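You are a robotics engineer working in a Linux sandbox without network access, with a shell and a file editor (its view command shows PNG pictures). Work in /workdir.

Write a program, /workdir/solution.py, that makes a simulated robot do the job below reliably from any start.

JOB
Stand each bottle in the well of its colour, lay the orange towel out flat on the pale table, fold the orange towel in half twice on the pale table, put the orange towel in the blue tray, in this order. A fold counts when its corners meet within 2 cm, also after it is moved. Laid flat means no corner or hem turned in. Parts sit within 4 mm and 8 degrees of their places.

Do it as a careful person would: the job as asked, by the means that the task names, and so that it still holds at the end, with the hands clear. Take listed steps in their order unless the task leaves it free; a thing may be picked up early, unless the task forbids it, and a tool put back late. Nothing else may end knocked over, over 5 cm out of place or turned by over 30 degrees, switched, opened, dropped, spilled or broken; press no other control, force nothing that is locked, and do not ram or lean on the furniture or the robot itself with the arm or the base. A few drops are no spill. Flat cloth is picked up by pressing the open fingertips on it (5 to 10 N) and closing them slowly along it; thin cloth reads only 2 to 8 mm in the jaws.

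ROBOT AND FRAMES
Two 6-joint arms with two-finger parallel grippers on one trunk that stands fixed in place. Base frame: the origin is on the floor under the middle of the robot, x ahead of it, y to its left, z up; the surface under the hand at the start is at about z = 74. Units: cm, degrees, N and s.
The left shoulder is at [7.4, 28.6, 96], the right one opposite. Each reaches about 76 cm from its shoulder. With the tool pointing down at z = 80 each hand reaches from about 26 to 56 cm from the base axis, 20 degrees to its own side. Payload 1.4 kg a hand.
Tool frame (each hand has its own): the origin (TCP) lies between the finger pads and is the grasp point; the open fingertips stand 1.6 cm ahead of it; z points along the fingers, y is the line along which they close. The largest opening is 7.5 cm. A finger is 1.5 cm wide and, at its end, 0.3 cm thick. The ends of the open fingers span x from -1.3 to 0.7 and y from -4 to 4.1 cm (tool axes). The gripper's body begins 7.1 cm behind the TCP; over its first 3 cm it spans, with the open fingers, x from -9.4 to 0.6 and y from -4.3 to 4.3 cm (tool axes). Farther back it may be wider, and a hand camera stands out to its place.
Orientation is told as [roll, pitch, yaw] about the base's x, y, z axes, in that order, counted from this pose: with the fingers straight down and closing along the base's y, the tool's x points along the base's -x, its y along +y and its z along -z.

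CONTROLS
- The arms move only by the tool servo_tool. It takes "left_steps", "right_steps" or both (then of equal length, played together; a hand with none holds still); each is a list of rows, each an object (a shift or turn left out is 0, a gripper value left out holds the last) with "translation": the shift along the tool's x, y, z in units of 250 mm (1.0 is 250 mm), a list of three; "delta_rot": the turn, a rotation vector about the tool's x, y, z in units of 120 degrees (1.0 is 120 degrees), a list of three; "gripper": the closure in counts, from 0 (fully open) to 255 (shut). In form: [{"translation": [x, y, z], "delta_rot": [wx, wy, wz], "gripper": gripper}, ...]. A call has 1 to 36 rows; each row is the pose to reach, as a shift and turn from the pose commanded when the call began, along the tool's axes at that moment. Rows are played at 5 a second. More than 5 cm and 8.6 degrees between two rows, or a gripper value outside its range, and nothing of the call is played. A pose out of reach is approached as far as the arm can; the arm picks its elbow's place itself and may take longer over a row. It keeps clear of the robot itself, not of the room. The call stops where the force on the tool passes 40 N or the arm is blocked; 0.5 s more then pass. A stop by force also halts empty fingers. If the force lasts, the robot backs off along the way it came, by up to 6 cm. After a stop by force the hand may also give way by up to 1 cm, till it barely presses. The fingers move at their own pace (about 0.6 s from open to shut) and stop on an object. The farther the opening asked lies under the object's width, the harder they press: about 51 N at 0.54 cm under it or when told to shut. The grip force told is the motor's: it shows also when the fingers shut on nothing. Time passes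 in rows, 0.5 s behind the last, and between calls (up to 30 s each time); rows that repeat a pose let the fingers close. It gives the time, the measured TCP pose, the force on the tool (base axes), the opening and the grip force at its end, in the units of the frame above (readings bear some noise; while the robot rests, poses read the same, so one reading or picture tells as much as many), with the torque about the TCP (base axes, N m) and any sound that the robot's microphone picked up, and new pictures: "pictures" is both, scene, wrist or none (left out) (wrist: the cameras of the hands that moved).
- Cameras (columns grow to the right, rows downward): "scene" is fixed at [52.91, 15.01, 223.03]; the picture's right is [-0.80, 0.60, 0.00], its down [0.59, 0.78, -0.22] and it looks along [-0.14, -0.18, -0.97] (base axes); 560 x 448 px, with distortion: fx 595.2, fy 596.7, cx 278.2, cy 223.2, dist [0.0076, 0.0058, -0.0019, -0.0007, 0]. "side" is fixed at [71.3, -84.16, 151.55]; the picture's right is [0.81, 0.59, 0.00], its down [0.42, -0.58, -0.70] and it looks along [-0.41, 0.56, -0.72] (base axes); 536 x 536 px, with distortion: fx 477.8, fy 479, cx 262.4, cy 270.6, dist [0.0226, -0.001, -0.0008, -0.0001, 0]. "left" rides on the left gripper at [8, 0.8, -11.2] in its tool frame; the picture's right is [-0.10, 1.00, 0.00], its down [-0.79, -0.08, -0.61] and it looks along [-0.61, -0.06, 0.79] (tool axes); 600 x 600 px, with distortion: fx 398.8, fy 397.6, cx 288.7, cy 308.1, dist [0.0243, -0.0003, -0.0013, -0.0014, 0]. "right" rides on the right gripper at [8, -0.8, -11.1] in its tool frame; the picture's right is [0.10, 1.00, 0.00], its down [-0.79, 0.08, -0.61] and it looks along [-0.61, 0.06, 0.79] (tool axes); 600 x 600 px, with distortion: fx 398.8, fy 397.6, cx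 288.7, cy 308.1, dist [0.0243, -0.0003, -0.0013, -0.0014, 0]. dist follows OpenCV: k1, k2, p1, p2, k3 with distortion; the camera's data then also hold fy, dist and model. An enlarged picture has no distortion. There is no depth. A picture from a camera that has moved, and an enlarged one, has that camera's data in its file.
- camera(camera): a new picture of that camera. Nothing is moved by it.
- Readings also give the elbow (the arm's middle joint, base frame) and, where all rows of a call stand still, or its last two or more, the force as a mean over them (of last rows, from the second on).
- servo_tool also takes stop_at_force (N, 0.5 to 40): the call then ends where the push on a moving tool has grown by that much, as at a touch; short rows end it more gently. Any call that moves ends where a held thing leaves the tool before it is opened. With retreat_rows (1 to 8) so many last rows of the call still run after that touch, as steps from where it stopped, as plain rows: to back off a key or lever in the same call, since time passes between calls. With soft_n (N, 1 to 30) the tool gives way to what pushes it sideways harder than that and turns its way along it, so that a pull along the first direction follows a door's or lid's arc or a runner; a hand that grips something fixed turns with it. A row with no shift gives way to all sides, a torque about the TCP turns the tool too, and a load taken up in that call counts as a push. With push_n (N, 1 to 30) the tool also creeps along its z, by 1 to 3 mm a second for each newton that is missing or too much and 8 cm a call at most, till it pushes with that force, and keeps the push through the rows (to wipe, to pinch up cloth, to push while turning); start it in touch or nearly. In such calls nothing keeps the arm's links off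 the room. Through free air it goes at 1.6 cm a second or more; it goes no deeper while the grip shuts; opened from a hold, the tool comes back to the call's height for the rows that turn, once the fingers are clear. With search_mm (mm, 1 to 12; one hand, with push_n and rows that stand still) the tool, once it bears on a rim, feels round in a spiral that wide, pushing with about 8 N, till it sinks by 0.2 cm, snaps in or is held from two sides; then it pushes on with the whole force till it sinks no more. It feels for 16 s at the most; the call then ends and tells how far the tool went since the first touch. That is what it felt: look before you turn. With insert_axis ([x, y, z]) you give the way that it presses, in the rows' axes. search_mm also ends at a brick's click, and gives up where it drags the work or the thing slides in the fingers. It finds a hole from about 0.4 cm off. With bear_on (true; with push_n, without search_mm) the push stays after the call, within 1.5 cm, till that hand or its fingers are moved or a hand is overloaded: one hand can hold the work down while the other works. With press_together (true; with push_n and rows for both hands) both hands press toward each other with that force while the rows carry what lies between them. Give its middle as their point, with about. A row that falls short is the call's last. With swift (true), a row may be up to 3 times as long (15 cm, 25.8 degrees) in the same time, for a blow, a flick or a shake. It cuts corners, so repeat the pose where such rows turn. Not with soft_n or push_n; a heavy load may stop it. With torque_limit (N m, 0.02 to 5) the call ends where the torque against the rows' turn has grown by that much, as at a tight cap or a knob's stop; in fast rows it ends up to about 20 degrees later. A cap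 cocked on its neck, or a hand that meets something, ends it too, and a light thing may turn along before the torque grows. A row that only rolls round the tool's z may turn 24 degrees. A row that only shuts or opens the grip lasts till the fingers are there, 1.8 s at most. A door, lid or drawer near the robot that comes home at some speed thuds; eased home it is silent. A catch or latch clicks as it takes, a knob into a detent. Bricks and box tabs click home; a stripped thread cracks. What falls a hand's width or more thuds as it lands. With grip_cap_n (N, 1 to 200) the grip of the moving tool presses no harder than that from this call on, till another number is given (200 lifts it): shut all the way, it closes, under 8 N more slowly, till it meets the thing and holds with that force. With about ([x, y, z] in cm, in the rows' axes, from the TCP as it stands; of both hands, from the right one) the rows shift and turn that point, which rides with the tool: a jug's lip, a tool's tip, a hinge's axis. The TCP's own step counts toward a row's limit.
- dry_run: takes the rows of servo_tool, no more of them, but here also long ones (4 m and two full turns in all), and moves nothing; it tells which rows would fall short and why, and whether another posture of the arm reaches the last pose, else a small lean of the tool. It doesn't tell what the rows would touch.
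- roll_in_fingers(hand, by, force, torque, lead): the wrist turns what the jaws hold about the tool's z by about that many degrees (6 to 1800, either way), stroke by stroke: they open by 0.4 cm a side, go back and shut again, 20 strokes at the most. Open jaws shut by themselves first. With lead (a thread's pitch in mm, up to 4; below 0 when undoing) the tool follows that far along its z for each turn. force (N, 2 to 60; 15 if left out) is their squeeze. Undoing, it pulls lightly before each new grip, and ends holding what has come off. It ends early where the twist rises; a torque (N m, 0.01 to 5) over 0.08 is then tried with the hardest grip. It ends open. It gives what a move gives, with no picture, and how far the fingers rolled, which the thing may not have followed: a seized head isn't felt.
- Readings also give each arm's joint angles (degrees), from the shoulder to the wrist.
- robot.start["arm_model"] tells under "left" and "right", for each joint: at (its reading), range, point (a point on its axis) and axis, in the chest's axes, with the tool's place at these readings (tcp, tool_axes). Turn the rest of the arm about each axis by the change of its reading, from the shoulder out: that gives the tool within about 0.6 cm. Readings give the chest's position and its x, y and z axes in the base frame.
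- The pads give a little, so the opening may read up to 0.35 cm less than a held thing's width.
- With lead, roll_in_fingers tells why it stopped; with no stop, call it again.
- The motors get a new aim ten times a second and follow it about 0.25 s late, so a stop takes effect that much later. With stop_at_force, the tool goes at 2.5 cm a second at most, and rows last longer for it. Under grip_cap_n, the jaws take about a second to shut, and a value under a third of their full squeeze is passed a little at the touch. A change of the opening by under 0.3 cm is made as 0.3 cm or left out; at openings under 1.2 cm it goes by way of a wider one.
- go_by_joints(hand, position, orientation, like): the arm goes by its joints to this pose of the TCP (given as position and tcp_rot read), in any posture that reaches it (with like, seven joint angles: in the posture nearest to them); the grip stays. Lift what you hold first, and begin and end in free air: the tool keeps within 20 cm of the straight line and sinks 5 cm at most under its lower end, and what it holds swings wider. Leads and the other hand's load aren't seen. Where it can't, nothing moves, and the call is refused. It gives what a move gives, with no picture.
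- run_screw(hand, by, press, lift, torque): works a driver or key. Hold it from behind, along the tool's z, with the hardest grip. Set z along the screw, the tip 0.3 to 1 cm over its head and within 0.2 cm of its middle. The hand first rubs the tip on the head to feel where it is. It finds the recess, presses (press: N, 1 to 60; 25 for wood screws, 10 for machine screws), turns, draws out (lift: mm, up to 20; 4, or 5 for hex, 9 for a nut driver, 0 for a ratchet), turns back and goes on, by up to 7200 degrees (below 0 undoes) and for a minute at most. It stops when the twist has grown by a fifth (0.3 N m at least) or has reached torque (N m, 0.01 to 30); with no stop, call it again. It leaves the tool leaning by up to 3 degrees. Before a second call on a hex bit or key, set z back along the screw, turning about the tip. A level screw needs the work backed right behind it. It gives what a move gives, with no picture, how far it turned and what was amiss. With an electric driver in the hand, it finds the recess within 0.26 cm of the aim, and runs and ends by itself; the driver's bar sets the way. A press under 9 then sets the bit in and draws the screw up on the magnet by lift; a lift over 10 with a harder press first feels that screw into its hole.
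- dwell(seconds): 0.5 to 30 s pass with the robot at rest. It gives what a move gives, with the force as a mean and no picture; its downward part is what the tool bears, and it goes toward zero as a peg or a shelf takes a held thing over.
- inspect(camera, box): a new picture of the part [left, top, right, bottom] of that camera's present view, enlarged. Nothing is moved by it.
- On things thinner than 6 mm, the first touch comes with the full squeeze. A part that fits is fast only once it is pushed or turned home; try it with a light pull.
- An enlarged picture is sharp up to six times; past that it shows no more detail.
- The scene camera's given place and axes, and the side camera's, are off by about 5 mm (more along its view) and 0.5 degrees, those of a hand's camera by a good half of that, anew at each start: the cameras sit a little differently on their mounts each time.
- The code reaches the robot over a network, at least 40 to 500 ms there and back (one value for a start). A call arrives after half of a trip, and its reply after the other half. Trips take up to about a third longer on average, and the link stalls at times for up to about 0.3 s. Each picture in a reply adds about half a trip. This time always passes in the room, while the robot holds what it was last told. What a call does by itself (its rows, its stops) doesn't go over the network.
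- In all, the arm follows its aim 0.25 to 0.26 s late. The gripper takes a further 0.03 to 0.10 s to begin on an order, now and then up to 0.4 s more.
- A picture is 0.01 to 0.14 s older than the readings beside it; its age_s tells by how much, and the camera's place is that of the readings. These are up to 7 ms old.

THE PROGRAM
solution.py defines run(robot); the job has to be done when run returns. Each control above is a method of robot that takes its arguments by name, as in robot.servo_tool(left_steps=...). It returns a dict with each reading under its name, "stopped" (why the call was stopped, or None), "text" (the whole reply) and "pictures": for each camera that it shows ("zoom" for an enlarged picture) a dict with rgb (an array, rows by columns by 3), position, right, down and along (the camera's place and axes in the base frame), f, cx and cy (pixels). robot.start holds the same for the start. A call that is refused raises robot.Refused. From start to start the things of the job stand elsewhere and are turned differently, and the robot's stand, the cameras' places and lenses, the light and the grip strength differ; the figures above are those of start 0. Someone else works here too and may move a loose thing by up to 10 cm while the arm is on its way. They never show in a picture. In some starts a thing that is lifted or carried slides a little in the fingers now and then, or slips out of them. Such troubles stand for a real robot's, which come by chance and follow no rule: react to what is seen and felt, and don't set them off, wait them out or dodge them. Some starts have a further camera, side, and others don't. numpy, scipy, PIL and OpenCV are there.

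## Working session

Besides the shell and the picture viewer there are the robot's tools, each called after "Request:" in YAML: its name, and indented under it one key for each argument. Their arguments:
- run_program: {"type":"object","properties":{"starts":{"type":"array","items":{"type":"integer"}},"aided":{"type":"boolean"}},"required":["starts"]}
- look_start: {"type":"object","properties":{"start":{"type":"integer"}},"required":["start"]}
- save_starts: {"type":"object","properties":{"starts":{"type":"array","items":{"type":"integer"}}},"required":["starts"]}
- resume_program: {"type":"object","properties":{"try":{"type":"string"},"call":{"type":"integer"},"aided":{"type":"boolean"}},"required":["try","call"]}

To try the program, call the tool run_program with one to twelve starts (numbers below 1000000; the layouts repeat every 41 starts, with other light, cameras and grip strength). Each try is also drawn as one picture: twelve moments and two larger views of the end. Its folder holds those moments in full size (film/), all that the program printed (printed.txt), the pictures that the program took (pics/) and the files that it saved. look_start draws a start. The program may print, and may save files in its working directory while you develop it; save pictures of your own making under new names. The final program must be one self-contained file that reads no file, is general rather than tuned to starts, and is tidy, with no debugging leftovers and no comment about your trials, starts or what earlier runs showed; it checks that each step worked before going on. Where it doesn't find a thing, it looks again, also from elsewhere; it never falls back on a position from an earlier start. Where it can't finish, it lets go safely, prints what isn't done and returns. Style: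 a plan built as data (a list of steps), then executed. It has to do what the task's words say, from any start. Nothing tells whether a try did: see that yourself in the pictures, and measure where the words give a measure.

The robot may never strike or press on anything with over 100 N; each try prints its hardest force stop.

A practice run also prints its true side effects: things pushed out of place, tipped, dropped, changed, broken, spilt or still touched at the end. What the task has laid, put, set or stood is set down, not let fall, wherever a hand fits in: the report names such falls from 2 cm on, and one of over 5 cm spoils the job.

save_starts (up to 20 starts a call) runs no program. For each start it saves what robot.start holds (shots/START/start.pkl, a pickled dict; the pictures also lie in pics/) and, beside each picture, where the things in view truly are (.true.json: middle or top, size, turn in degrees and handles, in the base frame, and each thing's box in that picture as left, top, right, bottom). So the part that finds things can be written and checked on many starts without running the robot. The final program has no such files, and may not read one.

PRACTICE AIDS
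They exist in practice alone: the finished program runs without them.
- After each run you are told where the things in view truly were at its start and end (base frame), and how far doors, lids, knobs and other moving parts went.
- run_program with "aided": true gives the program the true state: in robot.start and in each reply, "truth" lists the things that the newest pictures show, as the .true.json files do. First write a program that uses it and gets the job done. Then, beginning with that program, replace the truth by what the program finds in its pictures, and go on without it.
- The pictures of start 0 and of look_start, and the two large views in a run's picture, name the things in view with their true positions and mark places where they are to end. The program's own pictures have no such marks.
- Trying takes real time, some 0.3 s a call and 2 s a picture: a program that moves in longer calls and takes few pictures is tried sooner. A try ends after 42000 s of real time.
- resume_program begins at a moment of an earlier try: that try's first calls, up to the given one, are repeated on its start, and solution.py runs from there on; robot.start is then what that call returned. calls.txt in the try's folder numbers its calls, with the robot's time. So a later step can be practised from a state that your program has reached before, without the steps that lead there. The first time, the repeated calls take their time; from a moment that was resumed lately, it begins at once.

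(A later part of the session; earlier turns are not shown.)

```bash
cd /workdir && sed -n 1,420p src/p8_towel.py
```

```text
# ---------------------------------------------------------------- laying the towel flat

WORK_AREA = Grid((17, -62), (70, 16), 4)
HIGH_REACH = 73.8


def survey_tray(rig, room):
    for _ in range(3):
        view = rig.look(TABLE.corners())
        with contextlib.suppress(Trouble):
            room.tray = find_tray(view, behind_arms(rig, view.table_points()))
            break
    return view


def survey_towel(rig, room, height=LAYER):
    """With the arms out of the way, find the tray and the towel's outline."""
    raise_hands(rig, room.obstacles())
    clear_view(rig, WORK_AREA.points(), room.obstacles())
    hidden = partial(behind_arms, rig)
    rough = find_towel(survey_tray(rig, room), hidden).points[::8]
    room.towel = find_towel(rig.look(np.vstack([rough + way for way in circle(3, count=8)])),
                            hidden, height)
    dbg_towel(room)  #dbg


def plan_lane(obstacles):
    """The room beside the flat towel where it fits best, and the frame of its near edge there."""
    x, y, facing = combinations((23, 25, 27), np.arange(-24, 3, 0.5), range(-16, 17, 4))
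    x += abs(facing) / 5
    hems = at_height(combinations(np.linspace(-3, 48, 35), TOWEL_WIDTH * np.r_[-0.5, 0.5]).T, 0)
    points = at_height(np.c_[x, y], BOARD_Z)[:, None] + hems @ turn_by(-facing[:, None] * UP)
    gap = np.min([box_distance(box, at_height(points, box.pose.p[2])).min(1) for box in obstacles], 0)
    best = np.argmin(np.maximum(6 - gap, 0) ** 2 + 99 * (gap < -0.4) + ((x - 23) / 2) ** 2
                     + ((y + 5) / 8) ** 2 + (facing / 8) ** 2)
    return gap[best], frame([x[best], y[best], TABLE_Z], facing[best])


def push_tray(rig, room, by):
    """Push the tray's outer wall: from within to move it aside, and from without to bring it back."""
    before, obstacles = room.tray.p, room.obstacles(but=["tray"])
    wall = -TRAY_SIZE[1] / 2 + 0.2 + 0.9 * np.sign(by)
    tips = placed(room.tray, [[0, wall + 2 * np.sign(by), 2], [0, wall - by, 2]])
    yaw, lean = combinations(bearing(room.tray.R[:, 1]) - np.r_[0, 180], range(-24, 25, 8))[..., None]
    ways = tip_pose(tips, attitude(yaw + [0, 0], lean))
    cost = (lean[:, 0] / 10) ** 2 + awkwardness(rig, "right", ways, obstacles, 7.0).max(1)
    cost += awkwardness(rig, "right", aloft(chosen(ways, np.s_[:, 0])), obstacles, 7.0)
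    dbg("push tray", by, cost.min(), yaw[cost.argmin()], lean[cost.argmin()])  #dbg
    if np.isinf(cost.min()):
        raise Trouble("the tray's wall is out of reach")
    start, end = (chosen(ways, (cost.argmin(), k)) for k in (0, 1))
    hover(rig, {"right": start}, room.obstacles(), 7.0)
    rig.go("right", start, stop_at_force=12)
    room.tray_shift += by
    rig.move({"right": [end, shifted(end, unit(start.p - end.p))]}, speed=5)
    rig.move({"right": [shifted(rig.arms["right"].aim, 4 * UP)]})
    survey_towel(rig, room)
    dbg("tray moved", (before - room.tray.p) @ room.tray.R)  #dbg
    room.tray_shift += np.clip((before - room.tray.p) @ room.tray.R[:, 1] / by - 1, -1, 0.3) * by


def spare_room(room, by=0.0):
    """The room beside the flat towel if the tray is moved aside by so much."""
    tray = slab(shifted(room.tray, -by * room.tray.R[:, 1]), TRAY_SIZE, 0.5)
    return plan_lane(room.obstacles(but=["tray"]) + [tray])[0]


def make_room(rig, room):
    """Move the tray aside as far as the towel needs, over bare table only."""
    need = next((by for by in (3, 4.5, 6, 7.5, 9) if spare_room(room, by) > 4.3), 10)
    beyond = TRAY_SIZE[1] / 2 + np.arange(3.0, need + 2)
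    rows = placed(room.tray, at_height(combinations(-beyond, range(-17, 18))[::-1].T, 0))
    clear_view(rig, rows, room.obstacles())
    view = rig.look(rows)
    taken = (sample(wooden(view), view.pixel(rows)) < 0.5) & view.shows(rows, 2) & ~behind_arms(rig, rows)
    blocked = beyond[taken.reshape(len(beyond), -1).mean(1) > 0.15] - TRAY_SIZE[1] / 2
    dbg("make room", need, taken.reshape(len(beyond), -1).mean(1))  #dbg
    by = np.min(blocked - 1.5, initial=need)
    if by < 1:
        raise Trouble("there is no bare table beside the tray")
    push_tray(rig, room, by)


def confirm_towel(rig, room, hand, point):
    """Make sure, by the camera of a hovering hand, that the towel still lies as it did at this point."""
    view, loop = rig.hand_view(hand), room.towel.points
    inward = unit(np.cross(UP, np.roll(loop, -8, 0) - np.roll(loop, 8, 0)))
    near = norm((loop - point)[:, :2]) < 9
    bare = wooden(view) & (tint(view)[..., 0] < 0.24)
    cloth = coloured(view, "orange") & (view.rgb[..., 0] > 110)
    for depth, wrong in ((2.5, bare), (-2.5, cloth)):
        probes = np.array([at_height(loop + depth * inward, z)[near] for z in (TABLE_Z, point[2])])
        seen = view.shows(probes).all(0)
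        dbg("confirm", hand, depth, seen.sum(), np.sum(sample(wrong, view.pixel(probes)).min(0) > 0.5))  #dbg
        if np.sum(sample(wrong, view.pixel(probes)).min(0) > 0.5) > 0.3 * seen.sum() + 3:
            raise Trouble("the towel is not where it was")


def take_corners(rig, room, corners, pinches, then, freedom):
    """Pinch up two corners of the towel; gives the hands' poses, and the points that they pinned."""
    cost, poses = plan_pinches(rig, pinches, room.obstacles(), freedom, then, play=3.3 * freedom)
    dbg("take corners", cost, {h: (yaw_of(p.R).round(), p.R[:, 2]) for h, p in poses.items()})  #dbg
    if np.isinf(cost):
        raise Trouble("the towel's corners are out of reach")
    hover(rig, poses, room.obstacles(), pinches["left"].opening)
    for hand, corner in zip(HANDS, corners):
        confirm_towel(rig, room, hand, at_height(corner, pinches[hand].anchor[2] + 0.8))
    pinned = pinch_cloth(rig, pinches, poses)
    dbg_hold(rig)  #dbg
    return poses, pinned


def corner_pairs(outline):
    """Pairs of a left and a right corner, the likeliest ends of a near, short edge first."""
    pairs = []
    for left, right in itertools.permutations(find_corners(outline), 2):
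        line, apart = edge_between(left.point, right.point), norm(left.point - right.point)
        facing = abs(bearing(line.R[:, 0]))
        if facing < 100 and 9 < apart < 36:
            cloth = local(line, outline.points)[:, 0]
            doubt = (np.sqrt(min(left.flaw, 16)) + np.sqrt(min(right.flaw, 16))
                     + max(facing - 30, 0) / 10 + line.p[0] / 4 + min(-cloth.min(), cloth.max()) / 3
                     + abs(apart - TOWEL_WIDTH) / (4 if apart < TOWEL_WIDTH else 2))
            pairs.append((doubt, left, right))
    return [pair[1:] for pair in sorted(pairs, key=lambda pair: pair[0])]


def open_edge(outline):
    """The left and right end of a short edge that lies open toward the robot, if there is one."""
    if area_within(outline.points) < 0.5 * TOWEL_LENGTH * TOWEL_WIDTH:
        return None
    for left, right in corner_pairs(outline):
        facing = bearing(left.point - right.point) - 90
        if (abs(norm(left.point - right.point) - TOWEL_WIDTH + 0.8) < 1.8 and abs(facing) < 45
                and all(corner.flaw < 6 and abs(wrapped(bearing(corner.inward) - facing + 45 * side)) < 20
                        for corner, side in ((left, 1), (right, -1)))):
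            return left.point, right.point
    return None


def tip_pinches(outline, tip, depth):
    """Pinches at a tip of the towel, and beside it in case it lies against something."""
    for steps in (0, 10, -10, 20, -20):
        loop = np.roll(outline.points, -norm(outline.points - tip).argmin() - steps, 0)
        inward = unit(np.cross(UP, loop[10] - loop[-10]))
        yield Pinch(loop[0] + depth * inward + 1.4 * UP, bearing(inward), 6.2, 8.0 if depth < 6.2 else 3.0)


def take_tip(rig, room, lane, hands, tips, depth=4.3):
    """Pinch up the first of these tips that is in reach; gives the hand and its yaw to the cloth."""
    for tip, hand in itertools.product(tips, hands):
        later = Pose(placed(lane, [15, 12 * HANDS[hand], 10]), lane.R @ turn("z", -18 * HANDS[hand]))
        for pinch in tip_pinches(room.towel, tip, depth + 0.5 * (room.misses % 3)):
            then = {hand: joined(later, inverted(frame(pinch.anchor, pinch.inward)))}
            # Only one way round leaves the wrist the turn that it needs to hang the towel up.
            cost, poses = plan_pinches(rig, {hand: pinch}, room.obstacles(), 12, then, [90 * HANDS[hand]])
            dbg("tip", hand, pinch.anchor, round(pinch.inward), cost)  #dbg
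            if np.isfinite(cost):
                hover(rig, poses, room.obstacles(), pinch.opening)
                room.misses += 1
                pinch_cloth(rig, {hand: pinch}, poses)
                room.misses = 0
                return hand, yaw_to_cloth(pinch, poses[hand])
    raise Trouble("no tip of the towel is in reach")


def tips_near(outline, spot, spread):
    """The outline's tips, those first that are likeliest the corner which is looked for at a spot."""
    return [corner.point for corner in sorted(find_corners(outline), key=lambda corner: (
        norm(corner.point - spot) / spread + np.sqrt(min(corner.flaw, 25))))]


# The yaw of a hand to cloth that it caught from below, and that so leaves it on its camera's side.
CAUGHT = 180
HANG_HEIGHT = 67.0


def hang(rig, room, lane, hand, yaw):
    """Let the towel hang from one hand alone, high over the lane."""
    other = opposite(hand)
    if rig.arms[other].opening < 3:
        rig.set_jaws([other], FULL_OPENING, rest=2)
    raise_hands(rig, room.obstacles(), [other])
    make_way(rig, other, room.obstacles() + [hanging_room(rig, hand)])
    over = partial(station, {hand: yaw}, Pose(lane.p * [1, 0.55, 1], lane.R), 15)
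    halfway = (rig.arms[hand].tip[2] - TABLE_Z + HANG_HEIGHT) / 2
    carry(rig, [over(halfway, 0, -110, 60, 45), over(HANG_HEIGHT, 0, -180, 40, 90)], room.obstacles(), speed=18)


def hanging_room(rig, hand):
    return Box(frame(rig.arms[hand].tip - 28 * UP, 0), 16 * UP, 9.0)


def level_poses(rig, hand, point, obstacles, places, lean, roll, dislike):
    """Nearly level poses that face a point from these places (back, down).

    dislike gives the cost of the bearing that they face.
    """
    yaw, more, twist = combinations(range(-140, 141, 10), (-20, -13, -6, 0, 6), (-30, -15, 0, 15, 30))
    R = attitude(yaw, lean + more) @ turn_by(np.outer(roll + twist, UP))
    poses = [Pose(point - back * heading(yaw) - down * UP, R) for back, down in places]
    motion = norm(inverse(hand, poses[0]) - inverse(hand, rig.arms[hand].aim))
    cost = dislike(yaw) + (more / 12) ** 2 + (twist / 25) ** 2 + (motion / 150) ** 2 + sum(
        awkwardness(rig, hand, pose, obstacles + [PLATE_BERTH, ball(shoulder(hand), 8.5)], FULL_OPENING)
        for pose in poses)
    k = cost.argmin(); dbg("level pose", hand, point, yaw[k], lean + more[k], roll + twist[k], cost[k])  #dbg
    if np.isinf(cost.min()):
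        raise Trouble("the hanging towel's end is out of reach")
    return [chosen(pose, cost.argmin()) for pose in poses]


def find_lowest(rig, room, hand):
    """The lowest point of the hanging towel, as a hand's camera sees it from two sides at its level."""
    top, obstacles = rig.arms[opposite(hand)].tip, room.obstacles()
    lowest, sights, barred = top - 49 * UP, [], []

    def tried_already(yaw):
        return sum((np.maximum(45 - abs(wrapped(yaw - bearing(way))), 0) / 12) ** 2
                   for way in barred + [ray for _, ray in sights[-1:]])

    for _ in range(6):
        pose, = level_poses(rig, hand, lowest, obstacles, [(15, -4)], 72, 0, tried_already)
        try:
            approach(rig, {hand: pose}, obstacles + [hanging_room(rig, opposite(hand))],
                     opening=FULL_OPENING, rest=1)
        except Trouble:
            dbg("BARRED", sys.exc_info()[1])  #dbg
            barred.append(pose.R[:, 2])
            continue
        sight = sight_lowest(rig.hand_view(hand))
        if not sight:
            lowest = top + 0.75 * (lowest - top)
        elif abs(sight[1][2]) > 0.22:
            lowest = lowest + 0.7 * (crossing([sight], lowest)[0] - lowest)
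        else:
            sights = sights[-1:] + [sight]
            lowest, miss = crossing(sights, lowest)
            dbg("lowest", lowest - top, miss, sight[1]); dbg("     ", *_true_towel())  #dbg
            if sights[0][1] @ sight[1] < 0.95 and miss < 1.3 and norm((lowest - top)[:2]) < 16:
                return lowest
        lowest = top + np.clip(lowest - top, [-10, -10, -55], [10, 10, -22])
    raise Trouble("the hanging towel's end cannot be made out")


def catch_lowest(rig, room, hand):
    """Take the lowest point of the hanging towel, which is always a corner.

    The hand comes with its camera up, so that its slanting fingers reach no cloth higher up.
    """
    top, obstacles = rig.arms[opposite(hand)].tip, room.obstacles()
    for attempt in range(3):
        goal = find_lowest(rig, room, hand) + (1.9 + 0.7 * attempt) * UP
        start, *way = level_poses(rig, hand, goal, obstacles, [(9, 2.5), (-0.3, 2.5), (-0.3, 0)], 80, 180,
                                  lambda yaw: heading(yaw) @ (goal - top) / 4)
        approach(rig, {hand: start}, obstacles + [hanging_room(rig, opposite(hand))])
        rig.go(hand, *way, speed=14)
        if PICS: rig.hand_view(hand)  #dbg
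        rig.set_jaws([hand], 0.0)
        for _ in range(3):
            rig.call("dwell", seconds=0.8)
            if rig.arms[hand].opening < 1:
                break
        if PICS: rig.hand_view(hand); dbg("caught", hand_span(rig), rig.arms[hand].opening, *_true_towel())  #dbg
        if hand in holding(rig):
            return
        rig.go(hand, start, opening=FULL_OPENING)
    raise Trouble(f"the {hand} hand missed the hanging towel's end")


def tip_over(rig, room, lane, yaws, high):
    """Turn the towel that hangs from the high hand end over end, with the other hand at its foot."""
    length = 0.92 * hand_span(rig)
    span = max(0.54 * length, 19)
    top, drop = HANG_HEIGHT - 5, np.sqrt(max(length ** 2 - span ** 2, 0))
    first, last = (station(yaws, shifted(lane, HANDS[hand] * (6 - span / 2) * lane.R[:, 1]), 15,
                           paired(hand, top, top - drop), span, paired(hand, -140, -60), 60,
                           paired(hand, 70, 30)) for hand in (high, opposite(high)))
    level = station(yaws, lane, 13, top - drop / 2, max(length, span), -90, 60, 30)
    if PICS: carry(rig, [first, level], room.obstacles(), speed=18); dbg_side(rig, 32)  #dbg
    if PICS: return carry(rig, [last], room.obstacles(), speed=18)  #dbg
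    carry(rig, [first, level, last], room.obstacles(), speed=18)


# Speed, rest and places (ahead, height) that lay a hanging towel away from the robot. Its free end
# has to touch down slowly and at a flat angle, or the hem gets tucked under.
LAYING_AWAY = [(12, 4, [(1.5, 45.5)]), (6, 0, [(3, 44.5), (18, 37.5)]), (15, 0, [(26, 28), (33, 17), (37, 5)])]


def take_next_tip(rig, room, lane, hands, spot):
    """Let the first of these hands go, and pinch up the tip of the towel that lies near a spot."""
    let_go(rig, {hands[0]: lane.R[:, 0]}, room.obstacles())
    clear_view(rig, spot + circle(12), room.obstacles(), hands)
    room.towel = find_towel(rig.look_around(spot, 26), partial(behind_arms, rig))
    dbg_side(rig)  #dbg
    tips = [tip for tip in tips_near(room.towel, spot, 2.5) if norm(tip - spot) < 15]
    return take_tip(rig, room, lane, hands, tips[:2])


def trail_corner(rig, room, lane, hand):
    """Trail a caught corner out and pinch it from the table, so that the towel hangs open from it."""
    hang(rig, room, lane, hand, CAUGHT)
    carry(rig, [station({hand: CAUGHT}, lane, ahead, height, 12, -150, 60, lean) for ahead, height, lean
                in ((9, 42, 45), (8, 19, 40), (19, 12, 35), (30, 3, 25))], room.obstacles(), speed=17)
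    spot = at_height(rig.arms[hand].tip, TABLE_Z) + 2 * lane.R[:, 0]
    return take_next_tip(rig, room, lane, [hand, opposite(hand)], spot)


def exchange_corner(rig, room, lane, yaws, hand):
    """Lay a hand's end of the diagonal away, and take the corner beside the other end; gives its yaw."""
    pair = partial(paired, hand)
    for speed, rest, places in LAYING_AWAY:
        carry(rig, [station(yaws, lane, pair(ahead, 9), pair(height + 1, 9), 24, pair(-130, -50), 60, pair(45, 0))
                    for ahead, height in places], room.obstacles(), speed=speed, rest=rest)
    return take_next_tip(rig, room, lane, [hand], placed(lane, [8, 12 * HANDS[hand], 0]))[1]


def stretch(rig, room, lane, yaws):
    """Lift the towel and draw it taut between the hands; gives the span for that."""
    over, slack = partial(station, yaws, lane, 12), max(0.85 * hand_span(rig), 17)
    carry(rig, [over(24, slack, -SPLAY, 60), over(42, slack, -10, 60)], room.obstacles())
    carry(rig, [over(42, 52, -35, 60)], room.obstacles(), stop_at_force=7)
    dbg("span", slack, hand_span(rig) - 0.7)  #dbg
    dbg_side(rig, 32)  #dbg
    return hand_span(rig) - 0.7


def take_short_edge(rig, room, lane, unfolding):
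    """Go from corner to corner of the crumpled towel, up to a short edge; gives the yaws and span.

    The hand that came second leads the next time, since its side of the towel hangs out best.
    """
    spot = placed(lane, [5, 12 * HANDS[room.lead], 0])
    tips = tips_near(room.towel, spot, 9) + list(room.towel.points[::30])
    # With both fingertips on the cloth, a pinch takes the top layer alone and so undoes folds.
    high, yaw = take_tip(rig, room, lane, [room.lead, opposite(room.lead)], tips, 7.2 if unfolding else 4.3)
    mishaps = 0
    for _ in range(7):
        low = room.lead = opposite(high)
        dbg_cap()  #dbg
        yaws = {high: yaw, low: CAUGHT}
        try:
            hang(rig, room, lane, high, yaw)
            catch_lowest(rig, room, low)
            diagonal = hand_span(rig) > 43.5
            tip_over(rig, room, lane, yaws, high)
            if not diagonal:
                high, yaw = low, CAUGHT
                high, yaw = trail_corner(rig, room, lane, low)
                continue
            yaws[low] = exchange_corner(rig, room, lane, yaws, low)
            span = stretch(rig, room, lane, yaws)
            if 20.5 < span < 31.5:
                return yaws, span
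        except Trouble:
            dbg("MISHAP", sys.exc_info()[1])  #dbg
            mishaps += 1
            if mishaps > 2 or high not in holding(rig):
                raise
    raise Trouble("no short edge of the towel came to hand")


def shake_out(rig, room, lane, yaws, span):
    """Lay the hanging towel away from the robot, so that its free end lies open."""
    for speed, rest, places in LAYING_AWAY:
        carry(rig, [station(yaws, lane, *place, span, 0, 60) for place in places], room.obstacles(),
              speed=speed, rest=rest)
    let_go(rig, dict.fromkeys(yaws, -lane.R[:, 0]), room.obstacles())


def hand_span(rig):
    return norm(rig.arms["left"].tip - rig.arms["right"].tip)


def lift_edge(rig, room, lane, corners):
    """Lift the towel by the corners of its near edge; gives the hands' yaws, and their span when taut."""
    line, pinches, then = edge_between(*corners), {}, {}
    for (hand, side), corner in zip(HANDS.items(), corners):
        anchor = corner + line.R @ [3.5, -2.7 * side, LAYER]
        pinches[hand] = Pinch(anchor, bearing(line.R[:, 0]) - side * SPLAY, 5.8, 1.5)
        end = Pose(placed(lane, local(line, anchor) + 3 * UP), lane.R)
        then[hand] = joined(end, inverted(Pose(anchor, line.R)))
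    poses, pinned = take_corners(rig, room, corners, pinches, then, 6)
    yaws = {hand: yaw_to_cloth(pinches[hand], poses[hand]) for hand in HANDS}
    span = TOWEL_WIDTH + 0.8 - (corners[0] - pinned["left"] + pinned["right"] - corners[1]) @ line.R[:, 1]
    carry(rig, [station(yaws, line, 4, 9, span, -SPLAY, 30), station(yaws, line, 8, 28, span, -SPLAY / 2, 45)],
          room.obstacles(), speed=16)
    return yaws, span


def draw_out(rig, room, lane, yaws, span):
    """Set the hanging towel's free end down far away, and draw the rest back to the robot."""
    over, obstacles = partial(station, yaws, lane), room.obstacles()
    reach = next(ahead for ahead in np.arange(52, 0, -0.5) if all(
        norm((placed(lane, [ahead, side * span / 2, 0]) - shoulder(hand))[:2]) < HIGH_REACH
        for hand, side in HANDS.items()))
    carry(rig, [over(26, 47, span, 0, 60), over(reach, 45.5, span, 0, 60)], obstacles, speed=16, rest=4)
    carry(rig, [over(reach - back, height, span, 0, 60) for back, height in ((0, 43.3), (3, 41.3), (7, 38.5))],
          obstacles, speed=6)
    carry(rig, [over(reach - 19, 27, span, -10, 45), over(max(reach - 30, 11), 16, span, -20, 30),
                over(6.5, 7, span, -SPLAY, 20), over(0.5, 1.6, span, -SPLAY, 15)],
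          obstacles + [PLATE_BERTH._replace(rounding=3.8)], speed=11)
    dbg_hold(rig)  #dbg
    let_go(rig, {hand: -lane.R @ heading(-side * SPLAY) for hand, side in HANDS.items()},
           obstacles, (0.7, 1.8))


def flatten_towel(rig, room):
    """Hanging free opens one end of the towel, so it is laid out one way and then the other."""
    lane, edge = plan_lane(room.obstacles())[1], room.laid != "folded" and open_edge(room.towel)
    room.tries["edge"] += 1
    if edge and room.tries["edge"] == 2:
        slide_towel(rig, room, edge_between(*edge), [0], [6],
                    [((5, aside), (5, -aside)) for aside in (11, 9)])
        survey_towel(rig, room)
        return
    if edge and room.tries["edge"] < 5:
        yaws, span = lift_edge(rig, room, lane, edge)
        lay_out = draw_out if room.laid is shake_out else shake_out
    else:
        unfolding, room.laid = room.laid == "folded", None
```

```bash
cd /workdir && sed -n 420,650p src/p8_towel.py
```

```text
        unfolding, room.laid = room.laid == "folded", None
        yaws, span = take_short_edge(rig, room, lane, unfolding)
        lay_out = shake_out
    room.laid, room.tries["edge"] = lay_out, 0
    lay_out(rig, room, lane, yaws, span)
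    dbg("LAID", lay_out.__name__)  #dbg
    survey_towel(rig, room)


def lies_flat(room):
    sharp = [corner for corner in find_corners(room.towel) if corner.flaw < 8]
    return len(sharp) == 4 and has_size(room, WHOLE_WIDTH, WHOLE_LENGTH, 1.2)


# ---------------------------------------------------------------- folding and putting away

WHOLE_LENGTH, WHOLE_WIDTH = (43.5, 46.2), (27.8, 31.6)
HALF_LENGTH, HALF_WIDTH = (20.0, 23.8), (11.5, 16.9)

# A fold lifts so many layers, with pinches (depth, opening, tilt) that are set in from the sides.
# The hands rise to the places (ahead, height) of lift, then follow arc to where the far edge is,
# and end short of it and to its left.
Fold = namedtuple("Fold", "layers pinch insets lift arc short aside")
# The second fold leaves the inner layers too long by the way round its crease. The first one is laid
# aside by half of that, so that both pairs of corners share it.
FIRST_FOLD = Fold(1, (4.6, 6.7, 3.0), (-2.7, 2.7), [(0, 9), (-3.5, 20)],
                  [(-18, 16), (-9, 13.5), (-3, 6.5)], (0.3, 0.3), 1.0)
SECOND_FOLD = Fold(2, (4.6, 6.7, 6.5), (-2.8, 2.5), [(2, 6), (6, 8.5)],
                   [(-10, 10.5), (-5, 8.5), (-2, 4.5)], (0.2, 0.4), -0.35)
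TUNE = dict(bite=2.0, high=12, aside=-0.5)


def plan_slide(rig, obstacles, now, goal, spots):
    """The cost and the hands' ways for sliding the towel by two spots on it."""
    twist = wrapped(bearing(goal.R[:, 0]) - bearing(now.R[:, 0]))
    yaw, lean, later = combinations(range(-180, 180, 15), *[range(-30, 31, 15)] * 2)[..., None]
    shares = np.linspace(0, 1, 7)
    frames = Pose(now.p + np.minimum(2 * shares[:, None], 1) * (goal.p - now.p),
                  turn("z", shares * twist) @ now.R)
    R = attitude(yaw + shares * twist, lean + shares * (later - lean))
    ways = {hand: tip_pose(frames.p + frames.R @ at_height(spot, 2 * LAYER), R)
            for hand, spot in zip(HANDS, spots)}
    return best_pair(ways, {
        hand: (np.hypot(lean, later)[:, 0] / 30) ** 2
        + awkwardness(rig, hand, way, obstacles, 6.0).max(1)
        + awkwardness(rig, hand, aloft(chosen(way, np.s_[:, 0])), obstacles, 6.0)
        for hand, way in ways.items()})


def slide_towel(rig, room, now, twists, places, holds):
    """Press open fingers on the towel and slide it, with the first of these choices that will do."""
    obstacles = room.obstacles()
    lane = plan_lane(obstacles)[1]
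    for twist, ahead, spots in itertools.product(twists, places, holds):
        goal = Pose(placed(lane, [ahead, 0, 0]), lane.R @ turn("z", twist))
        cost, ways = plan_slide(rig, obstacles, now, goal, spots)
        dbg("slide", spots, twist, cost, {h: (yaw_of(w.R)[[0, -1]], w.R[[0, -1], 2, 0]) for h, w in ways.items()})  #dbg
        if np.isfinite(cost):
            break
    else:
        raise Trouble("the towel cannot be slid from where it lies")
    hover(rig, {hand: chosen(way, 0) for hand, way in ways.items()}, obstacles, 6.0)
    rig.travel({hand: [chosen(way, 0)] for hand, way in ways.items()}, speed=8, loaded=True)
    rig.travel({hand: [chosen(way, k) for k in (0, 0, 0, *range(len(way.p)))]
                for hand, way in ways.items()}, speed=5, push_n=2)
    rig.move({hand: [shifted(arm.aim, 2.5 * UP)] for hand, arm in rig.arms.items()})


def turn_towel(rig, room):
    """Slide the halved towel round, so that its hems lie to the right."""
    sheet = fit_sheet(room.towel)
    facing = bearing(sheet.pose.R[:, 0]) - 90 * (sheet.sides[0] < sheet.sides[1])
    slide_towel(rig, room, frame(sheet.pose.p, facing), (-92, -80), (18.5, 15.5),
                [((-7.5, aside), (7.5, -aside)) for aside in (10.5, 7.5)])
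    survey_towel(rig, room, 2 * LAYER)


def edge_pinches(fold, corners):
    """The pinches at the towel's near corners, and the motion that takes each to the fold's end."""
    near, (depth, opening, tilt), pinches, then = edge_between(*corners[:2]), fold.pinch, {}, {}
    for hand, corner, inset, pitch in zip(HANDS, corners, fold.insets, (20, 0)):
        anchor = corner + near.R @ [depth, inset, fold.layers * LAYER]
        pinches[hand] = Pinch(anchor, bearing(near.R[:, 0]), opening, tilt)
        end = Pose(anchor + near.R @ [51.5 - near.p[0] - depth, 0, 2], near.R @ turn("y", -pitch))
        then[hand] = joined(end, inverted(Pose(anchor, near.R)))
    return pinches, then


def fold_over(rig, room, fold):
    """Lay the towel's near edge on its far one.

    The hands turn about the line between them only, or the edge would go slack and ruck up.
    """
    sheet, obstacles, height = fit_sheet(room.towel), room.obstacles(), fold.layers * LAYER
    near, width = edge_between(*sheet.corners[:2]), max(sheet.sides[0], sheet.sides[2] - 0.5)
    pinches, then = edge_pinches(fold, sheet.corners)
    poses, pinned = take_corners(rig, room, sheet.corners, pinches, then, 1.5)
    dbg("layers", [a.opening for a in rig.arms.values()], [(pinned[h] - c) @ near.R for h, c in zip(HANDS, sheet.corners)])  #dbg
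    if min(arm.opening for arm in rig.arms.values()) < 0.42 * (fold.layers - 1):
        raise Trouble("a layer of the towel was left behind")
    held, span = edge_between(*pinned.values()), norm(pinned["left"] - pinned["right"]) + 0.3
    room.laid = "folded"

    def arc(line, places):
        return [({hand: Pose(placed(line, [ahead, side * span / 2, rise]), line.R @ held.R.T @ poses[hand].R)
                  for hand, side in HANDS.items()}, 5) for ahead, rise in places]

    carry(rig, arc(held, fold.lift), obstacles, 0.03, speed=12)
    view = rig.look(placed(near, rectangle(30, 38) + [26, 0, 0]))
    far = find_far_edge(find_towel(view, partial(behind_arms, rig), height), near, sheet.sides[2] + 0.3)
    dbg("far edge", far.p, local(edge_between(*sheet.corners[[3, 2]]), far.p), bearing(far.R[:, 0]) - bearing(sheet.corners[3] - sheet.corners[2]) + 90)  #dbg
    dbg_side(rig, 18)  #dbg
    end = edge_between(*(
        placed(far, (pinned[hand] - corner) @ near.R * [-1, 1, 0] + [-short, side * width / 2 + fold.aside, 0])
        for (hand, side), corner, short in zip(HANDS.items(), sheet.corners, fold.short)))
    carry(rig, arc(end, fold.arc), obstacles, 0.03, speed=10)
    carry(rig, arc(end, [(0, 0.8 + 2 * height)]), obstacles, 0.03, speed=5)
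    dbg_hold(rig, True)  #dbg
    let_go(rig, dict.fromkeys(HANDS, far.R[:, 0]), obstacles, (2.2, 3.3))
    room.packet_facing = 0.0
    survey_towel(rig, room, 2 * height)


def halve_towel(rig, room):
    """Fold the flat towel, or first slide it away from the robot if the hands need the room."""
    sheet = fit_sheet(room.towel)
    if sheet.corners[:2, 0].min() > 23.8:
        fold_over(rig, room, FIRST_FOLD)
    else:
        slide_towel(rig, room, sheet.pose, [0], [24.7],
                    [((ahead, 10), (ahead, -10)) for ahead in (7, 4, 1)])
        survey_towel(rig, room)


def quarter_towel(rig, room):
    fold_over(rig, room, SECOND_FOLD)


def has_size(room, across, ahead, ragged=2.4):
    """Whether the towel is a neat rectangle whose sides are within these bounds."""
    sheet = fit_sheet(room.towel)
    least, most = np.transpose(2 * [across, ahead])
    return sheet.ragged < ragged and np.all((least < sheet.sides) & (sheet.sides < most))


def is_turned(room):
    return has_size(room, HALF_LENGTH, WHOLE_WIDTH)


def is_halved(room):
    return has_size(room, WHOLE_WIDTH, HALF_LENGTH) or is_turned(room)


def is_quartered(room, ragged=2.4):
    return has_size(room, HALF_LENGTH, HALF_WIDTH, ragged) or has_size(room, HALF_WIDTH, HALF_LENGTH, ragged)


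def is_stowed(room):
    inside = np.all(abs(local(room.tray, room.towel.points))[:, :2] < TRAY_SIZE[:2] / 2)
    return inside and is_quartered(room, 4)


def tray_walls(tray):
    length, width, height = TRAY_SIZE
    return [slab(shifted(tray, tray.R @ [x * length / 2, y * width / 2, 0]),
                 np.array([abs(y) * length, abs(x) * width, height]) + 0.2)
            for x, y in ((1, 0), (-1, 0), (0, 1), (0, -1))]


def take_spine(rig, room, spine):
    """Nip the folded towel's second crease like a book's spine; gives the hand's yaw to it.

    A deeper bite would take in more of the upper half than of the lower, and drag it askew.
    """
    hand, obstacles, widths = "right", room.obstacles(), np.r_[np.arange(6.5, 1.2, -0.5), 0]
    pinch = Pinch(placed(spine, [TUNE["bite"], TUNE["aside"], 5.8]), bearing(spine.R[:, 0]), widths[0], 56.0)
    later = Pose(spine.p + [0, -15, 5], turn("yz", [pinch.tilt, 60]))
    cost, poses = plan_pinches(rig, {hand: pinch}, obstacles, 4, {hand: joined(later, inverted(spine))})
    dbg("spine", cost, yaw_of(poses[hand].R), poses[hand].R[:, 2])  #dbg
    if np.isinf(cost):
        raise Trouble("the folded towel is out of reach")
    hover(rig, poses, obstacles, pinch.opening)
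    confirm_towel(rig, room, hand, spine.p + 3.5 * UP)
    descend(rig, hand, poses[hand], 0.2)
    aim = rig.arms[hand].aim
    rig.move({hand: [closed_to(pinch, aim, max(width, 1)) for width in widths]}, opening=widths)
    check_hold(rig, [hand])
    dbg_hold(rig)  #dbg
    return yaw_to_cloth(pinch, aim)


def put_in_tray(rig, room):
    """Tow the folded towel over the tray's rim by its spine: hanging free would fan out its corners."""
    corners = fit_sheet(room.towel).corners
    spine = max((edge_between(corners[k - 1], corners[k]) for k in range(4)),
                key=lambda edge: edge.R[:, 0] @ heading(room.packet_facing))
    yaw = take_spine(rig, room, spine)
    middle = Pose(placed(spine, [7.3, 0, 0]), spine.R)

    def towed(line, ahead, height, tilt):
        R = line.R @ attitude(yaw, 0, -np.sign(yaw) * tilt)
        return {"right": Pose(placed(line, [ahead - 5.8, TUNE["aside"], height]), R)}, 12

    for _ in range(3):
        tray = room.tray
        goal = frame(tray.p, 90 + 0.65 * bearing(tray.R[:, 0]))
        way, twist = placed(goal, [25, 0, 0]) - middle.p, turn_vector(goal.R @ middle.R.T)
        # The towel is pulled as early in its turn as can be, and pushed as late.
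        frames = [Pose(middle.p + np.minimum(share * way, share ** 2 * way),
                       turn_by(share * twist) @ middle.R) for share in np.linspace(0, 1, 5)]
        room.packet_facing, middle = 60, frames[-1]
        carry(rig, [towed(line, 0, 2.6, 20) for line in frames], room.obstacles(), speed=5)
        survey_tray(rig, room)
        if norm(room.tray.p - tray.p) < 2:
            break
    obstacles, room.packet_facing = room.obstacles(but=["tray"]) + tray_walls(room.tray), 90
    high = TUNE["high"]
    carry(rig, [towed(goal, 21.3, high, 10)], obstacles, speed=7); dbg_side(rig, 18)  #dbg
    carry(rig, [towed(goal, 15, high + 0.5, 6)], obstacles, speed=7); dbg_side(rig, 18)  #dbg
    carry(rig, [towed(goal, 7.5, high, 6)], obstacles, speed=7)
    dbg_side(rig, 18)  #dbg
    carry(rig, [towed(goal, *place) for place in ((4, 0.6 * high, 6), (0, 2.6, 10))], obstacles, speed=7)
    dbg_side(rig, 18)  #dbg
    rig.set_jaws(["right"], [1.5, 2.5, 3.5, 4.5])
    survey_towel(rig, room, 4 * LAYER)
```

```bash
cd /workdir && cat src/p7_cloth.py src/p2_reach.py
```

```text
# ---------------------------------------------------------------- handling cloth

EMPTY_JAWS = 0.03
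SPLAY = 36.0
TILTS = combinations(*[range(-105, 106, 15)] * 3).T
TILTS = TILTS[norm(TILTS) <= 106]
PLATE_BERTH = OWN_BODY[0]._replace(rounding=1.5)

# One finger pins the cloth at the anchor. The other starts outside it, lower by the tilt, and
# sweeps along the bearing inward. Without drift, both sweep toward each other.
Pinch = namedtuple("Pinch", "anchor inward opening tilt drift", defaults=[1])


def best_pair(poses, costs):
    """The least cost for one or both hands, and the pose or row of poses that each takes for it."""
    if len(poses) == 1:
        (hand, total), = costs.items()
        return total.min(), {hand: chosen(poses[hand], total.argmin())}
    few = {hand: np.argsort(costs[hand])[:90] for hand in HANDS}
    (left, radii), (right, _) = (arm_balls(hand, chosen(poses[hand], few[hand]), HAND_ROOM)
                                 for hand in HANDS)
    gap = norm(left[:, None, ..., :7, None, :] - right[..., None, :7, :]) - radii[:7, None] - radii[:7]
    total = (costs["left"][few["left"], None] + costs["right"][few["right"]]
             + tightness(gap.reshape(*gap.shape[:2], -1).min(-1)))
    picks = np.unravel_index(total.argmin(), total.shape)
    return total.min(), {hand: chosen(poses[hand], few[hand][k]) for hand, k in zip(HANDS, picks)}


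def to_inner_finger(pinch, R):
    return R[..., 1] * np.sign(R[..., 1] @ heading(pinch.inward))[..., None]


def closed_to(pinch, pose, width):
    """The pose at which jaws that have closed to this width keep to the anchor and to the table."""
    drift = pinch.drift * (pinch.opening - width) / 2
    return shifted(pose, drift * to_inner_finger(pinch, pose.R) * [1, 1, -1])


def plan_pinches(rig, pinches, obstacles, freedom, then=None, yaws=(90, -90), leans=range(-36, 43, 6),
                 play=20):
    """The cost and the hands' poses for their pinches.

    freedom tells how far the jaws may turn. then gives each hand a motion that is to follow, and
    play how far they may turn during that.
    """
    off, flip, lean = combinations(freedom * np.arange(-2, 3) / 1.5, yaws, leans)
    poses, costs, obstacles = {}, {}, obstacles + [PLATE_BERTH]
    for hand, pinch in pinches.items():
        R = (attitude(pinch.inward + flip + off, 0, -np.sign(flip) * pinch.tilt)
             @ turn_by(np.outer(lean, [0, -1, 0])))
        tips = pinch.anchor - pinch.opening / 2 * to_inner_finger(pinch, R)
        # A leaning finger stands on one corner of its end.
        tips += 0.5 * R[..., 0] * np.clip(3 * R[:, 2:, 0], -1, 1)
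        poses[hand] = low = tip_pose(tips, R)
        other = rig.arms[opposite(hand)].aim if len(pinches) == 1 else None
        costs[hand] = (off / freedom) ** 2 + (lean / 25) ** 2 + sum(
            awkwardness(rig, hand, shifted(low, z * UP), obstacles, pinch.opening, other) / 2
            for z in (0, 7, TRAVEL_Z - pinch.anchor[2]))
        if then:
            later = awkwardness(rig, hand, joined(then[hand], low), obstacles)
            change = np.hypot(np.subtract.outer(off + flip, off + flip), np.subtract.outer(lean, lean))
            costs[hand] += np.minimum((later + (change / play) ** 2).min(1), 30)
    return best_pair(poses, costs)


def hover(rig, poses, obstacles, opening):
    """Bring open hands a little over their poses, from above."""
    approach(rig, {hand: aloft(pose) for hand, pose in poses.items()}, obstacles, opening=opening)
    rig.travel({hand: [shifted(pose, z * UP) for z in (7, 5)] for hand, pose in poses.items()})


def gather(rig, pinches, poses):
    """Press open fingertips on the cloth, and close them along it."""
    opening = pinches[next(iter(poses))].opening
    widths = np.r_[[opening] * 4, np.arange(opening, 1.2, -0.5), 0]
    # Rows in which a hand stands still would each wait for the fingers.
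    ways = {hand: [shifted(closed_to(pinches[hand], pose, width), 0.12 * (1 - k % 2) * pose.R[:, 0])
                   for k, width in enumerate(widths)] for hand, pose in poses.items()}
    down = unit(sum(-UP @ pose.R for pose in poses.values()))
    pressing = {"push_n": 6, "insert_axis": down.tolist()}
    stopped = rig.move(ways, opening=widths, **pressing)
    if stopped and all(rig.arms[hand].opening > opening - 1 for hand in poses):
        stopped = rig.move(ways, opening=widths, loaded=True)
    if stopped:
        rig.set_jaws(poses, 0.0, **pressing)


def pinch_cloth(rig, pinches, poses, together=False, lift=3.5):
    """Pinch cloth up from above; gives the point of it that each hand pinned."""
    rig.travel({hand: [shifted(pose, z * UP) for z in (2.5, 1, 0)] for hand, pose in poses.items()},
               loaded=True)
    for group in [poses] if together else [{hand: pose} for hand, pose in poses.items()]:
        gather(rig, pinches, group)
    pinned = {hand: rig.arms[hand].tip for hand in poses}
    rig.travel({hand: [Pose(rig.arms[hand].pose.p + lift * UP, pose.R)]
                for hand, pose in poses.items()}, speed=8)
    check_hold(rig, poses)
    return pinned


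def holding(rig):
    return [hand for hand, arm in rig.arms.items() if EMPTY_JAWS < arm.opening < 3]


def check_hold(rig, hands):
    for hand in hands:
        if hand not in holding(rig):
            raise Trouble(f"the {hand} hand holds no cloth")


def pursue(rig, ways, **options):
    """Lead hands through their waypoints, going on where a pose between two of them falls short."""
    hand = next(iter(ways))
    for _ in range(4):
        path = stacked([rig.arms[hand].aim] + ways[hand]).p
        stopped = rig.move(ways, **options)
        if stopped != OUT_OF_REACH:
            break
        away = norm(path - rig.arms[hand].pose.p)
        passed = np.argmin(away[:-1] + away[1:] - norm(np.diff(path, axis=0)))
        ways = {name: way[passed:] for name, way in ways.items()}
    return stopped


def carry(rig, stations, obstacles, pitching=0.5, **options):
    """Lead held cloth through stations.

    A station is ({hand: the fingertip's place with the tool's axes}, how far these may turn).
    pitching is what a turn about the line between the hands costs, as against other turns.
    """
    poses = {hand: arm.aim for hand, arm in rig.arms.items()}
    ways, obstacles = {hand: [] for hand in stations[0][0]}, obstacles + [PLATE_BERTH]
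    for tips, freedom in stations:
        between = unit(tips["left"].p - tips["right"].p) if len(tips) > 1 else np.zeros(3)
        tilts = TILTS @ turn("z", -bearing(between))
        turned = (norm(tilts) ** 2 + (pitching - 1) * (tilts @ between) ** 2) / freedom ** 2
        choices, costs = {}, {}
        for hand, tip in tips.items():
            choices[hand] = tip_pose(tip.p, turn_by(tilts) @ tip.R)
            motion = norm(inverse(hand, choices[hand]) - inverse(hand, poses[hand]))
            other = None if len(tips) > 1 else poses[opposite(hand)]
            costs[hand] = (turned + (motion / 120) ** 2
                           + awkwardness(rig, hand, choices[hand], obstacles, other=other))
        cost, best = best_pair(choices, costs)
        dbg("  carry", [(h[0], tips[h].p, turn_vector(best[h].R @ tips[h].R.T).round()) for h in tips], cost)  #dbg
        if np.isinf(cost):
            raise Trouble("the cloth cannot be carried there")
        poses.update(best)
        for hand in tips:
            ways[hand].append(best[hand])
    stopped = pursue(rig, ways, loaded=len(ways) > 1, **options)
    if stopped and (stopped == OUT_OF_REACH or "stop_at_force" not in options):
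        raise Trouble(stopped)
    check_hold(rig, ways)


def station(yaws, line, ahead, height, span, splay, freedom, lean=0.0):
    """Hands over a line on the table; splay turns their jaws toward the corners' diagonals.

    ahead, height, splay and lean are for both hands alike, or pairs for the left and the right one.
    """
    rows = np.transpose(np.broadcast_arrays(ahead, [span / 2, -span / 2], height, splay, lean))
    return {hand: Pose(placed(line, row[:3]),
                       line.R @ turn("y", -row[4]) @ attitude(yaws[hand] + HANDS[hand] * row[3]))
            for hand, row in zip(HANDS, rows) if hand in yaws}, freedom


def paired(hand, own, other):
    """A hand's own value and the other hand's, as a pair for the left and the right one."""
    return (own, other) if hand == "left" else (other, own)


def yaw_to_cloth(pinch, pose):
    return 90 * np.sign(wrapped(yaw_of(pose.R) - pinch.inward))


def let_go(rig, outward, obstacles, dabs=()):
    """Open the jaws with the inner fingers at rest, and leave each the way that its hem points.

    On their way these fingers dab the hem down, at the given distances.
    """
    aims, widths = {hand: rig.arms[hand].aim for hand in outward}, np.arange(1.5, 5.6)

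    def leg(hand, width, along, rise):
        aim = aims[hand]
        drift = aim.R[:, 1] * np.sign(aim.R[:, 1] @ outward[hand])
        pose = shifted(aim, drift * (width - 0.5) / 2 + along * outward[hand] + rise * UP)
        lowest = placed(pose, FINGERTIP)[2] - abs(drift[2]) * width / 2
        return shifted(pose, max(TABLE_Z + 0.9 - lowest, 0) * UP)

    def room_along(hand, way):
        return min(clearance(hand, stacked(way), obstacles + [PLATE_BERTH], widths[-1]).min(), 0.3)

    rig.move({hand: [leg(hand, w, 0, 0) for w in widths] for hand in aims}, opening=widths, loaded=True)
    # A hem that is to be dabbed at its very end is first left free to spring open.
    path = [(0, 2.2), (dabs[0] - 1, 1)] if dabs and dabs[0] > 1 else []
    path += [(at + 0.2 * k, rise) for at in dabs for k, rise in enumerate((0.2, -1.1, -1.1, 0.3))]
    path += [(dabs[-1] + 1, 2), (dabs[-1] + 1.2, 4)] if dabs else [(0.6, 0.3), (1, 2), (1.5, 4)]
    rig.move({hand: max(([leg(hand, widths[-1], share * along, rise) for along, rise in path]
                         for share in (1, 0.5, 0)), key=partial(room_along, hand)) for hand in aims},
             speed=8, loaded=True)
    raise_hands(rig, obstacles, outward)


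# ---------------------------------------------------------------- reaching past things

# berth is the further room that a hand's bulk leaves, as its shape is known less well than the fingers'.
Box = namedtuple("Box", "pose half rounding berth", defaults=[0.0])


def ball(centre, radius):
    return Box(Pose(centre, np.eye(3)), np.zeros(3), radius)


def box_distance(box, points):
    over = np.abs(local(box.pose, points)) - box.half
    return norm(np.maximum(over, 0)) + np.minimum(over.max(-1), 0) - box.rounding


# The plate that bears the arms, the mast between them, and the unseen corner behind the left one.
OWN_BODY = [Box(frame([0, 0, 82.5], 0), np.array([16.7, 60, 3.7]), 0),
            Box(frame([-6, 0, 125], 0), np.array([4, 3, 40]), 2),
            Box(frame([-20, 46, 120], 0), np.array([20, 6, 30]), 0)]
ARM_RADIUS = 4.6
# Distance from the fingertip, and the finger's breadth and thickness there.
FINGER_SHAPE = [(0.15, 1.5, 0.3), (1, 1.9, 0.45), (2, 2.4, 0.7), (3, 3.5, 1), (4, 4.8, 1.4),
                (5.5, 7, 2.2)]
# Balls (x, y, z, radius) for the gripper's body, its motor, the wrist and the camera.
HAND_BULK = ([(x, y, -7.4, 1.5) for x in (-0.8, -4.4, -8) for y in (-3.1, 0, 3.1)]
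             + [(-4.4, 0, -11.5, 3.3), (*WRIST, 3.5), (4, 0, -11.5, 1.5), (8.9, 0, -12.3, 2.3)])
# A few large balls for the room that the hands leave each other.
HAND_ROOM = [(0, 0, -1, 3.5), (-4.8, 0, -7.5, 8.3), (*WRIST, 4), (8.9, 0, -12.3, 4.2)]


def hand_balls(opening=None):
    """Balls that stand for a hand; without an opening, for shut fingers and only coarsely."""
    if opening is None:
        return [(0, 0, 0.6, 1), (-1, 0, -3, 2.2)] + HAND_BULK
    return [(0.7 - thick / 2 - share * (broad - thick), side * (opening + thick) / 2,
             FINGERTIP[2] - back, thick / 2) for back, broad, thick in FINGER_SHAPE
            for share in (0, 0.5, 1) for side in (-1, 1)] + HAND_BULK


def arm_balls(hand, poses, balls):
    """Centres and radii of a hand's balls in these poses, and of seven more for the forearm."""
    balls = np.array(balls, float)
    elbow, end, motor, _ = skeleton(hand, inverse(hand, poses))
    centres = poses.p[..., None, :] + balls[:, :3] @ np.swapaxes(poses.R, -1, -2)
    return (np.concatenate([centres, motor[..., None, :], np.linspace(end, elbow, 6, axis=-2)], -2),
            np.r_[balls[:, 3], [3.8] * 7])


def clearance(hand, poses, obstacles, opening=None, other=None):
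    """For each pose, the least gap to the table, the obstacles, the robot and the other hand."""
    centres, radii = arm_balls(hand, poses, hand_balls(opening))
    bulk = np.arange(len(radii), 0, -1) <= 7 + len(HAND_BULK)
    gaps = [box_distance(box, centres) - radii - box.berth * bulk for box in OWN_BODY + obstacles]
    gaps.append((centres[..., 2] - TABLE_Z - radii)[..., bulk])
    near = centres[..., :-7, :] - shoulder(hand)
    for link in (centres[..., -1:, :] - shoulder(hand), -10 * UP):
        share = np.clip((near * link).sum(-1) / (link * link).sum(-1), 0, 1)
        gaps.append(norm(near - share[..., None] * link) - ARM_RADIUS - radii[:-7])
    if other is not None:
        centres, radii = arm_balls(hand, poses, HAND_ROOM)
        others, sizes = arm_balls(opposite(hand), other, HAND_ROOM)
        gaps.append((norm(centres[..., None, :] - others) - sizes).min(-1) - radii)
    return np.min([gap.min(-1) for gap in gaps], axis=0)


def opposite(hand):
    return "right" if hand == "left" else "left"


def tightness(gap):
    return np.where(gap > 0.15, 5 * np.clip(1 - gap / 2.5, 0, 1) ** 2, np.inf)


def awkwardness(rig, hand, poses, obstacles, opening=None, other=None):
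    """A cost for each pose that rises near obstacles and the joints' ends, to infinity."""
    slack = rig.arms[hand].slack(poses)
    cost = np.where(slack > 1.5, 4 * np.clip(1 - slack / 14, 0, 1) ** 2, np.inf)
    fit = np.isfinite(cost)
    if fit.any():
        cost[fit] += tightness(clearance(hand, chosen(poses, fit), obstacles, opening, other))
    return cost


def swing(hand, a, b, count):
    """Waypoints from pose a to pose b, with all joints turning evenly."""
    return [forward(hand, q)
            for q in np.linspace(inverse(hand, a), inverse(hand, b), count + 1)[1:]]


def route(rig, hand, goal, obstacles):
    """Six waypoints that take a raised hand to a raised goal, clear of the obstacles."""
    arm = rig.arms[hand]
    straight = arm.between(arm.aim, goal, np.arange(1, 7) / 6)
    ends = inverse(hand, stacked([arm.aim, goal]))
    ways = [swing(hand, arm.aim, goal, 6), [chosen(straight, k) for k in range(6)]]
    for facing in (-20 * HANDS[hand], ends[:, 0].mean()):
        ahead = forward(hand, [facing, 12, 96, 62, 0, ends[:, 5].mean()])
        ways.append(swing(hand, arm.aim, ahead, 3) + swing(hand, ahead, goal, 3))

    def risk(way):
        poses = stacked([pose for a, b in zip([arm.aim] + way, way) for pose in swing(hand, a, b, 2)])
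        room = np.minimum(clearance(hand, poses, obstacles, arm.opening),
                          3 + poses.p[:, 2] - min(arm.aim.p[2], goal.p[2], TRAVEL_Z + 3))
        return round(np.sum(np.maximum(1.5 - room, 0) ** 3))

    return min(ways, key=risk)


def approach(rig, goals, obstacles, **options):
    """Take raised hands to raised goals: together, or else one after the other, or else back again."""
    def ways(hands):
        return {hand: route(rig, hand, goals[hand], obstacles) for hand in hands}

    def astray(hand):
        return norm(rig.arms[hand].pose.p - goals[hand].p) > 2

    starts = {hand: rig.arms[hand].aim for hand in goals}
    stopped = rig.move(ways(goals), **options)
    if stopped == OUT_OF_REACH:
        for hand in (*goals, *goals):
            stopped = rig.move(ways([hand]), **options)
    for hand in filter(astray, goals):
        stopped = stopped or rig.move({hand: [goals[hand]]}, **options)
    if stopped or any(map(astray, goals)):
        for hand, start in starts.items():
            rig.move({hand: route(rig, hand, start, obstacles)})
        raise Trouble(stopped or "the arms are in each other's way")


def descend(rig, hand, goal, tolerance):
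    """Ease a hand straight down to its goal."""
    above = rig.arms[hand].pose.p[2] - goal.p[2]
    if above > 2:
        rig.go(hand, *(shifted(goal, z * UP) for z in (0.6 * above, 1.2, 0)))
    rig.settle(hand, goal, tolerance)


def raise_hands(rig, obstacles, hands=tuple(HANDS)):
    """Draw low hands up to the height at which they pass over everything."""
    ways = {}
    for hand in hands:
        arm = rig.arms[hand]
        rise = TRAVEL_Z - placed(arm.aim, FINGERTIP)[2]
        if rise > 1:
            shift = at_height(combinations((-6, -3, 0, 3, 6), (-6, -3, 0, 3, 6)).T, rise)
            turns = np.tile(arm.aim.R, (len(shift), 1, 1))
            cost = norm(shift[:, :2]) + sum(np.minimum(awkwardness(
                rig, hand, Pose(arm.aim.p + share * shift, turns), obstacles, arm.opening), 30)
                for share in (0.3, 0.6, 1))
            ways[hand] = [shifted(arm.aim, shift[cost.argmin()])]
    if ways and rig.move(ways):
        for hand, way in ways.items():
            rig.move({hand: way})


# Joint angles that hold an arm over the robot's own plate, or folded back behind it.
RESTING = {
    "left": [(-60, -3, 103, 70, 0, 0), (-85, -3, 103, 70, 0, 0), (-6, -55, 135, -60, 0, 0)],
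    "right": [(-50, -3, 103, 70, 0, 0), (-90, -3, 103, 70, 0, 0), (-115, -3, 103, 70, 0, 0)],
}


def make_way(rig, hand, obstacles):
    """Rest a raised hand on its own side, unless it is there already."""
    if HANDS[hand] * rig.arms[hand].pose.p[1] < 25:
        rest = max(RESTING[hand], key=lambda q: -abs(q[0] - 40 * HANDS[hand]))
        approach(rig, {hand: forward(hand, rest)}, obstacles)


def hidden_by(hand, pose, eye, points):
    """Which points an arm in this pose hides from the eye."""
    centres, radii = arm_balls(hand, pose, hand_balls())
    centres = np.vstack([centres, np.linspace(centres[-1], shoulder(hand), 6)]) - eye
    widths = np.arcsin(np.minimum((np.r_[radii, [ARM_RADIUS] * 6] + 1.5) / norm(centres), 1))
    return (unit(points - eye) @ unit(centres).T > np.cos(widths)).any(-1)


def behind_arms(rig, points):
    return np.any([hidden_by(hand, arm.pose, rig.scene.pose.p, points)
                   for hand, arm in rig.arms.items()], axis=0)


def clear_view(rig, points, obstacles, hands=tuple(HANDS)):
    """Rest those arms that hide any of these points from the scene camera; they must be raised."""
    ways = {}
    for hand in hands:
        now = inverse(hand, rig.arms[hand].aim)
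        best = min([now] + RESTING[hand], key=lambda q: 1e-4 * np.abs(now - q).max()
                   + hidden_by(hand, forward(hand, q), rig.scene.pose.p, points).mean())
        if best is not now:
            ways[hand] = route(rig, hand, forward(hand, best), obstacles)
    if ways:
        rig.travel(ways)
```

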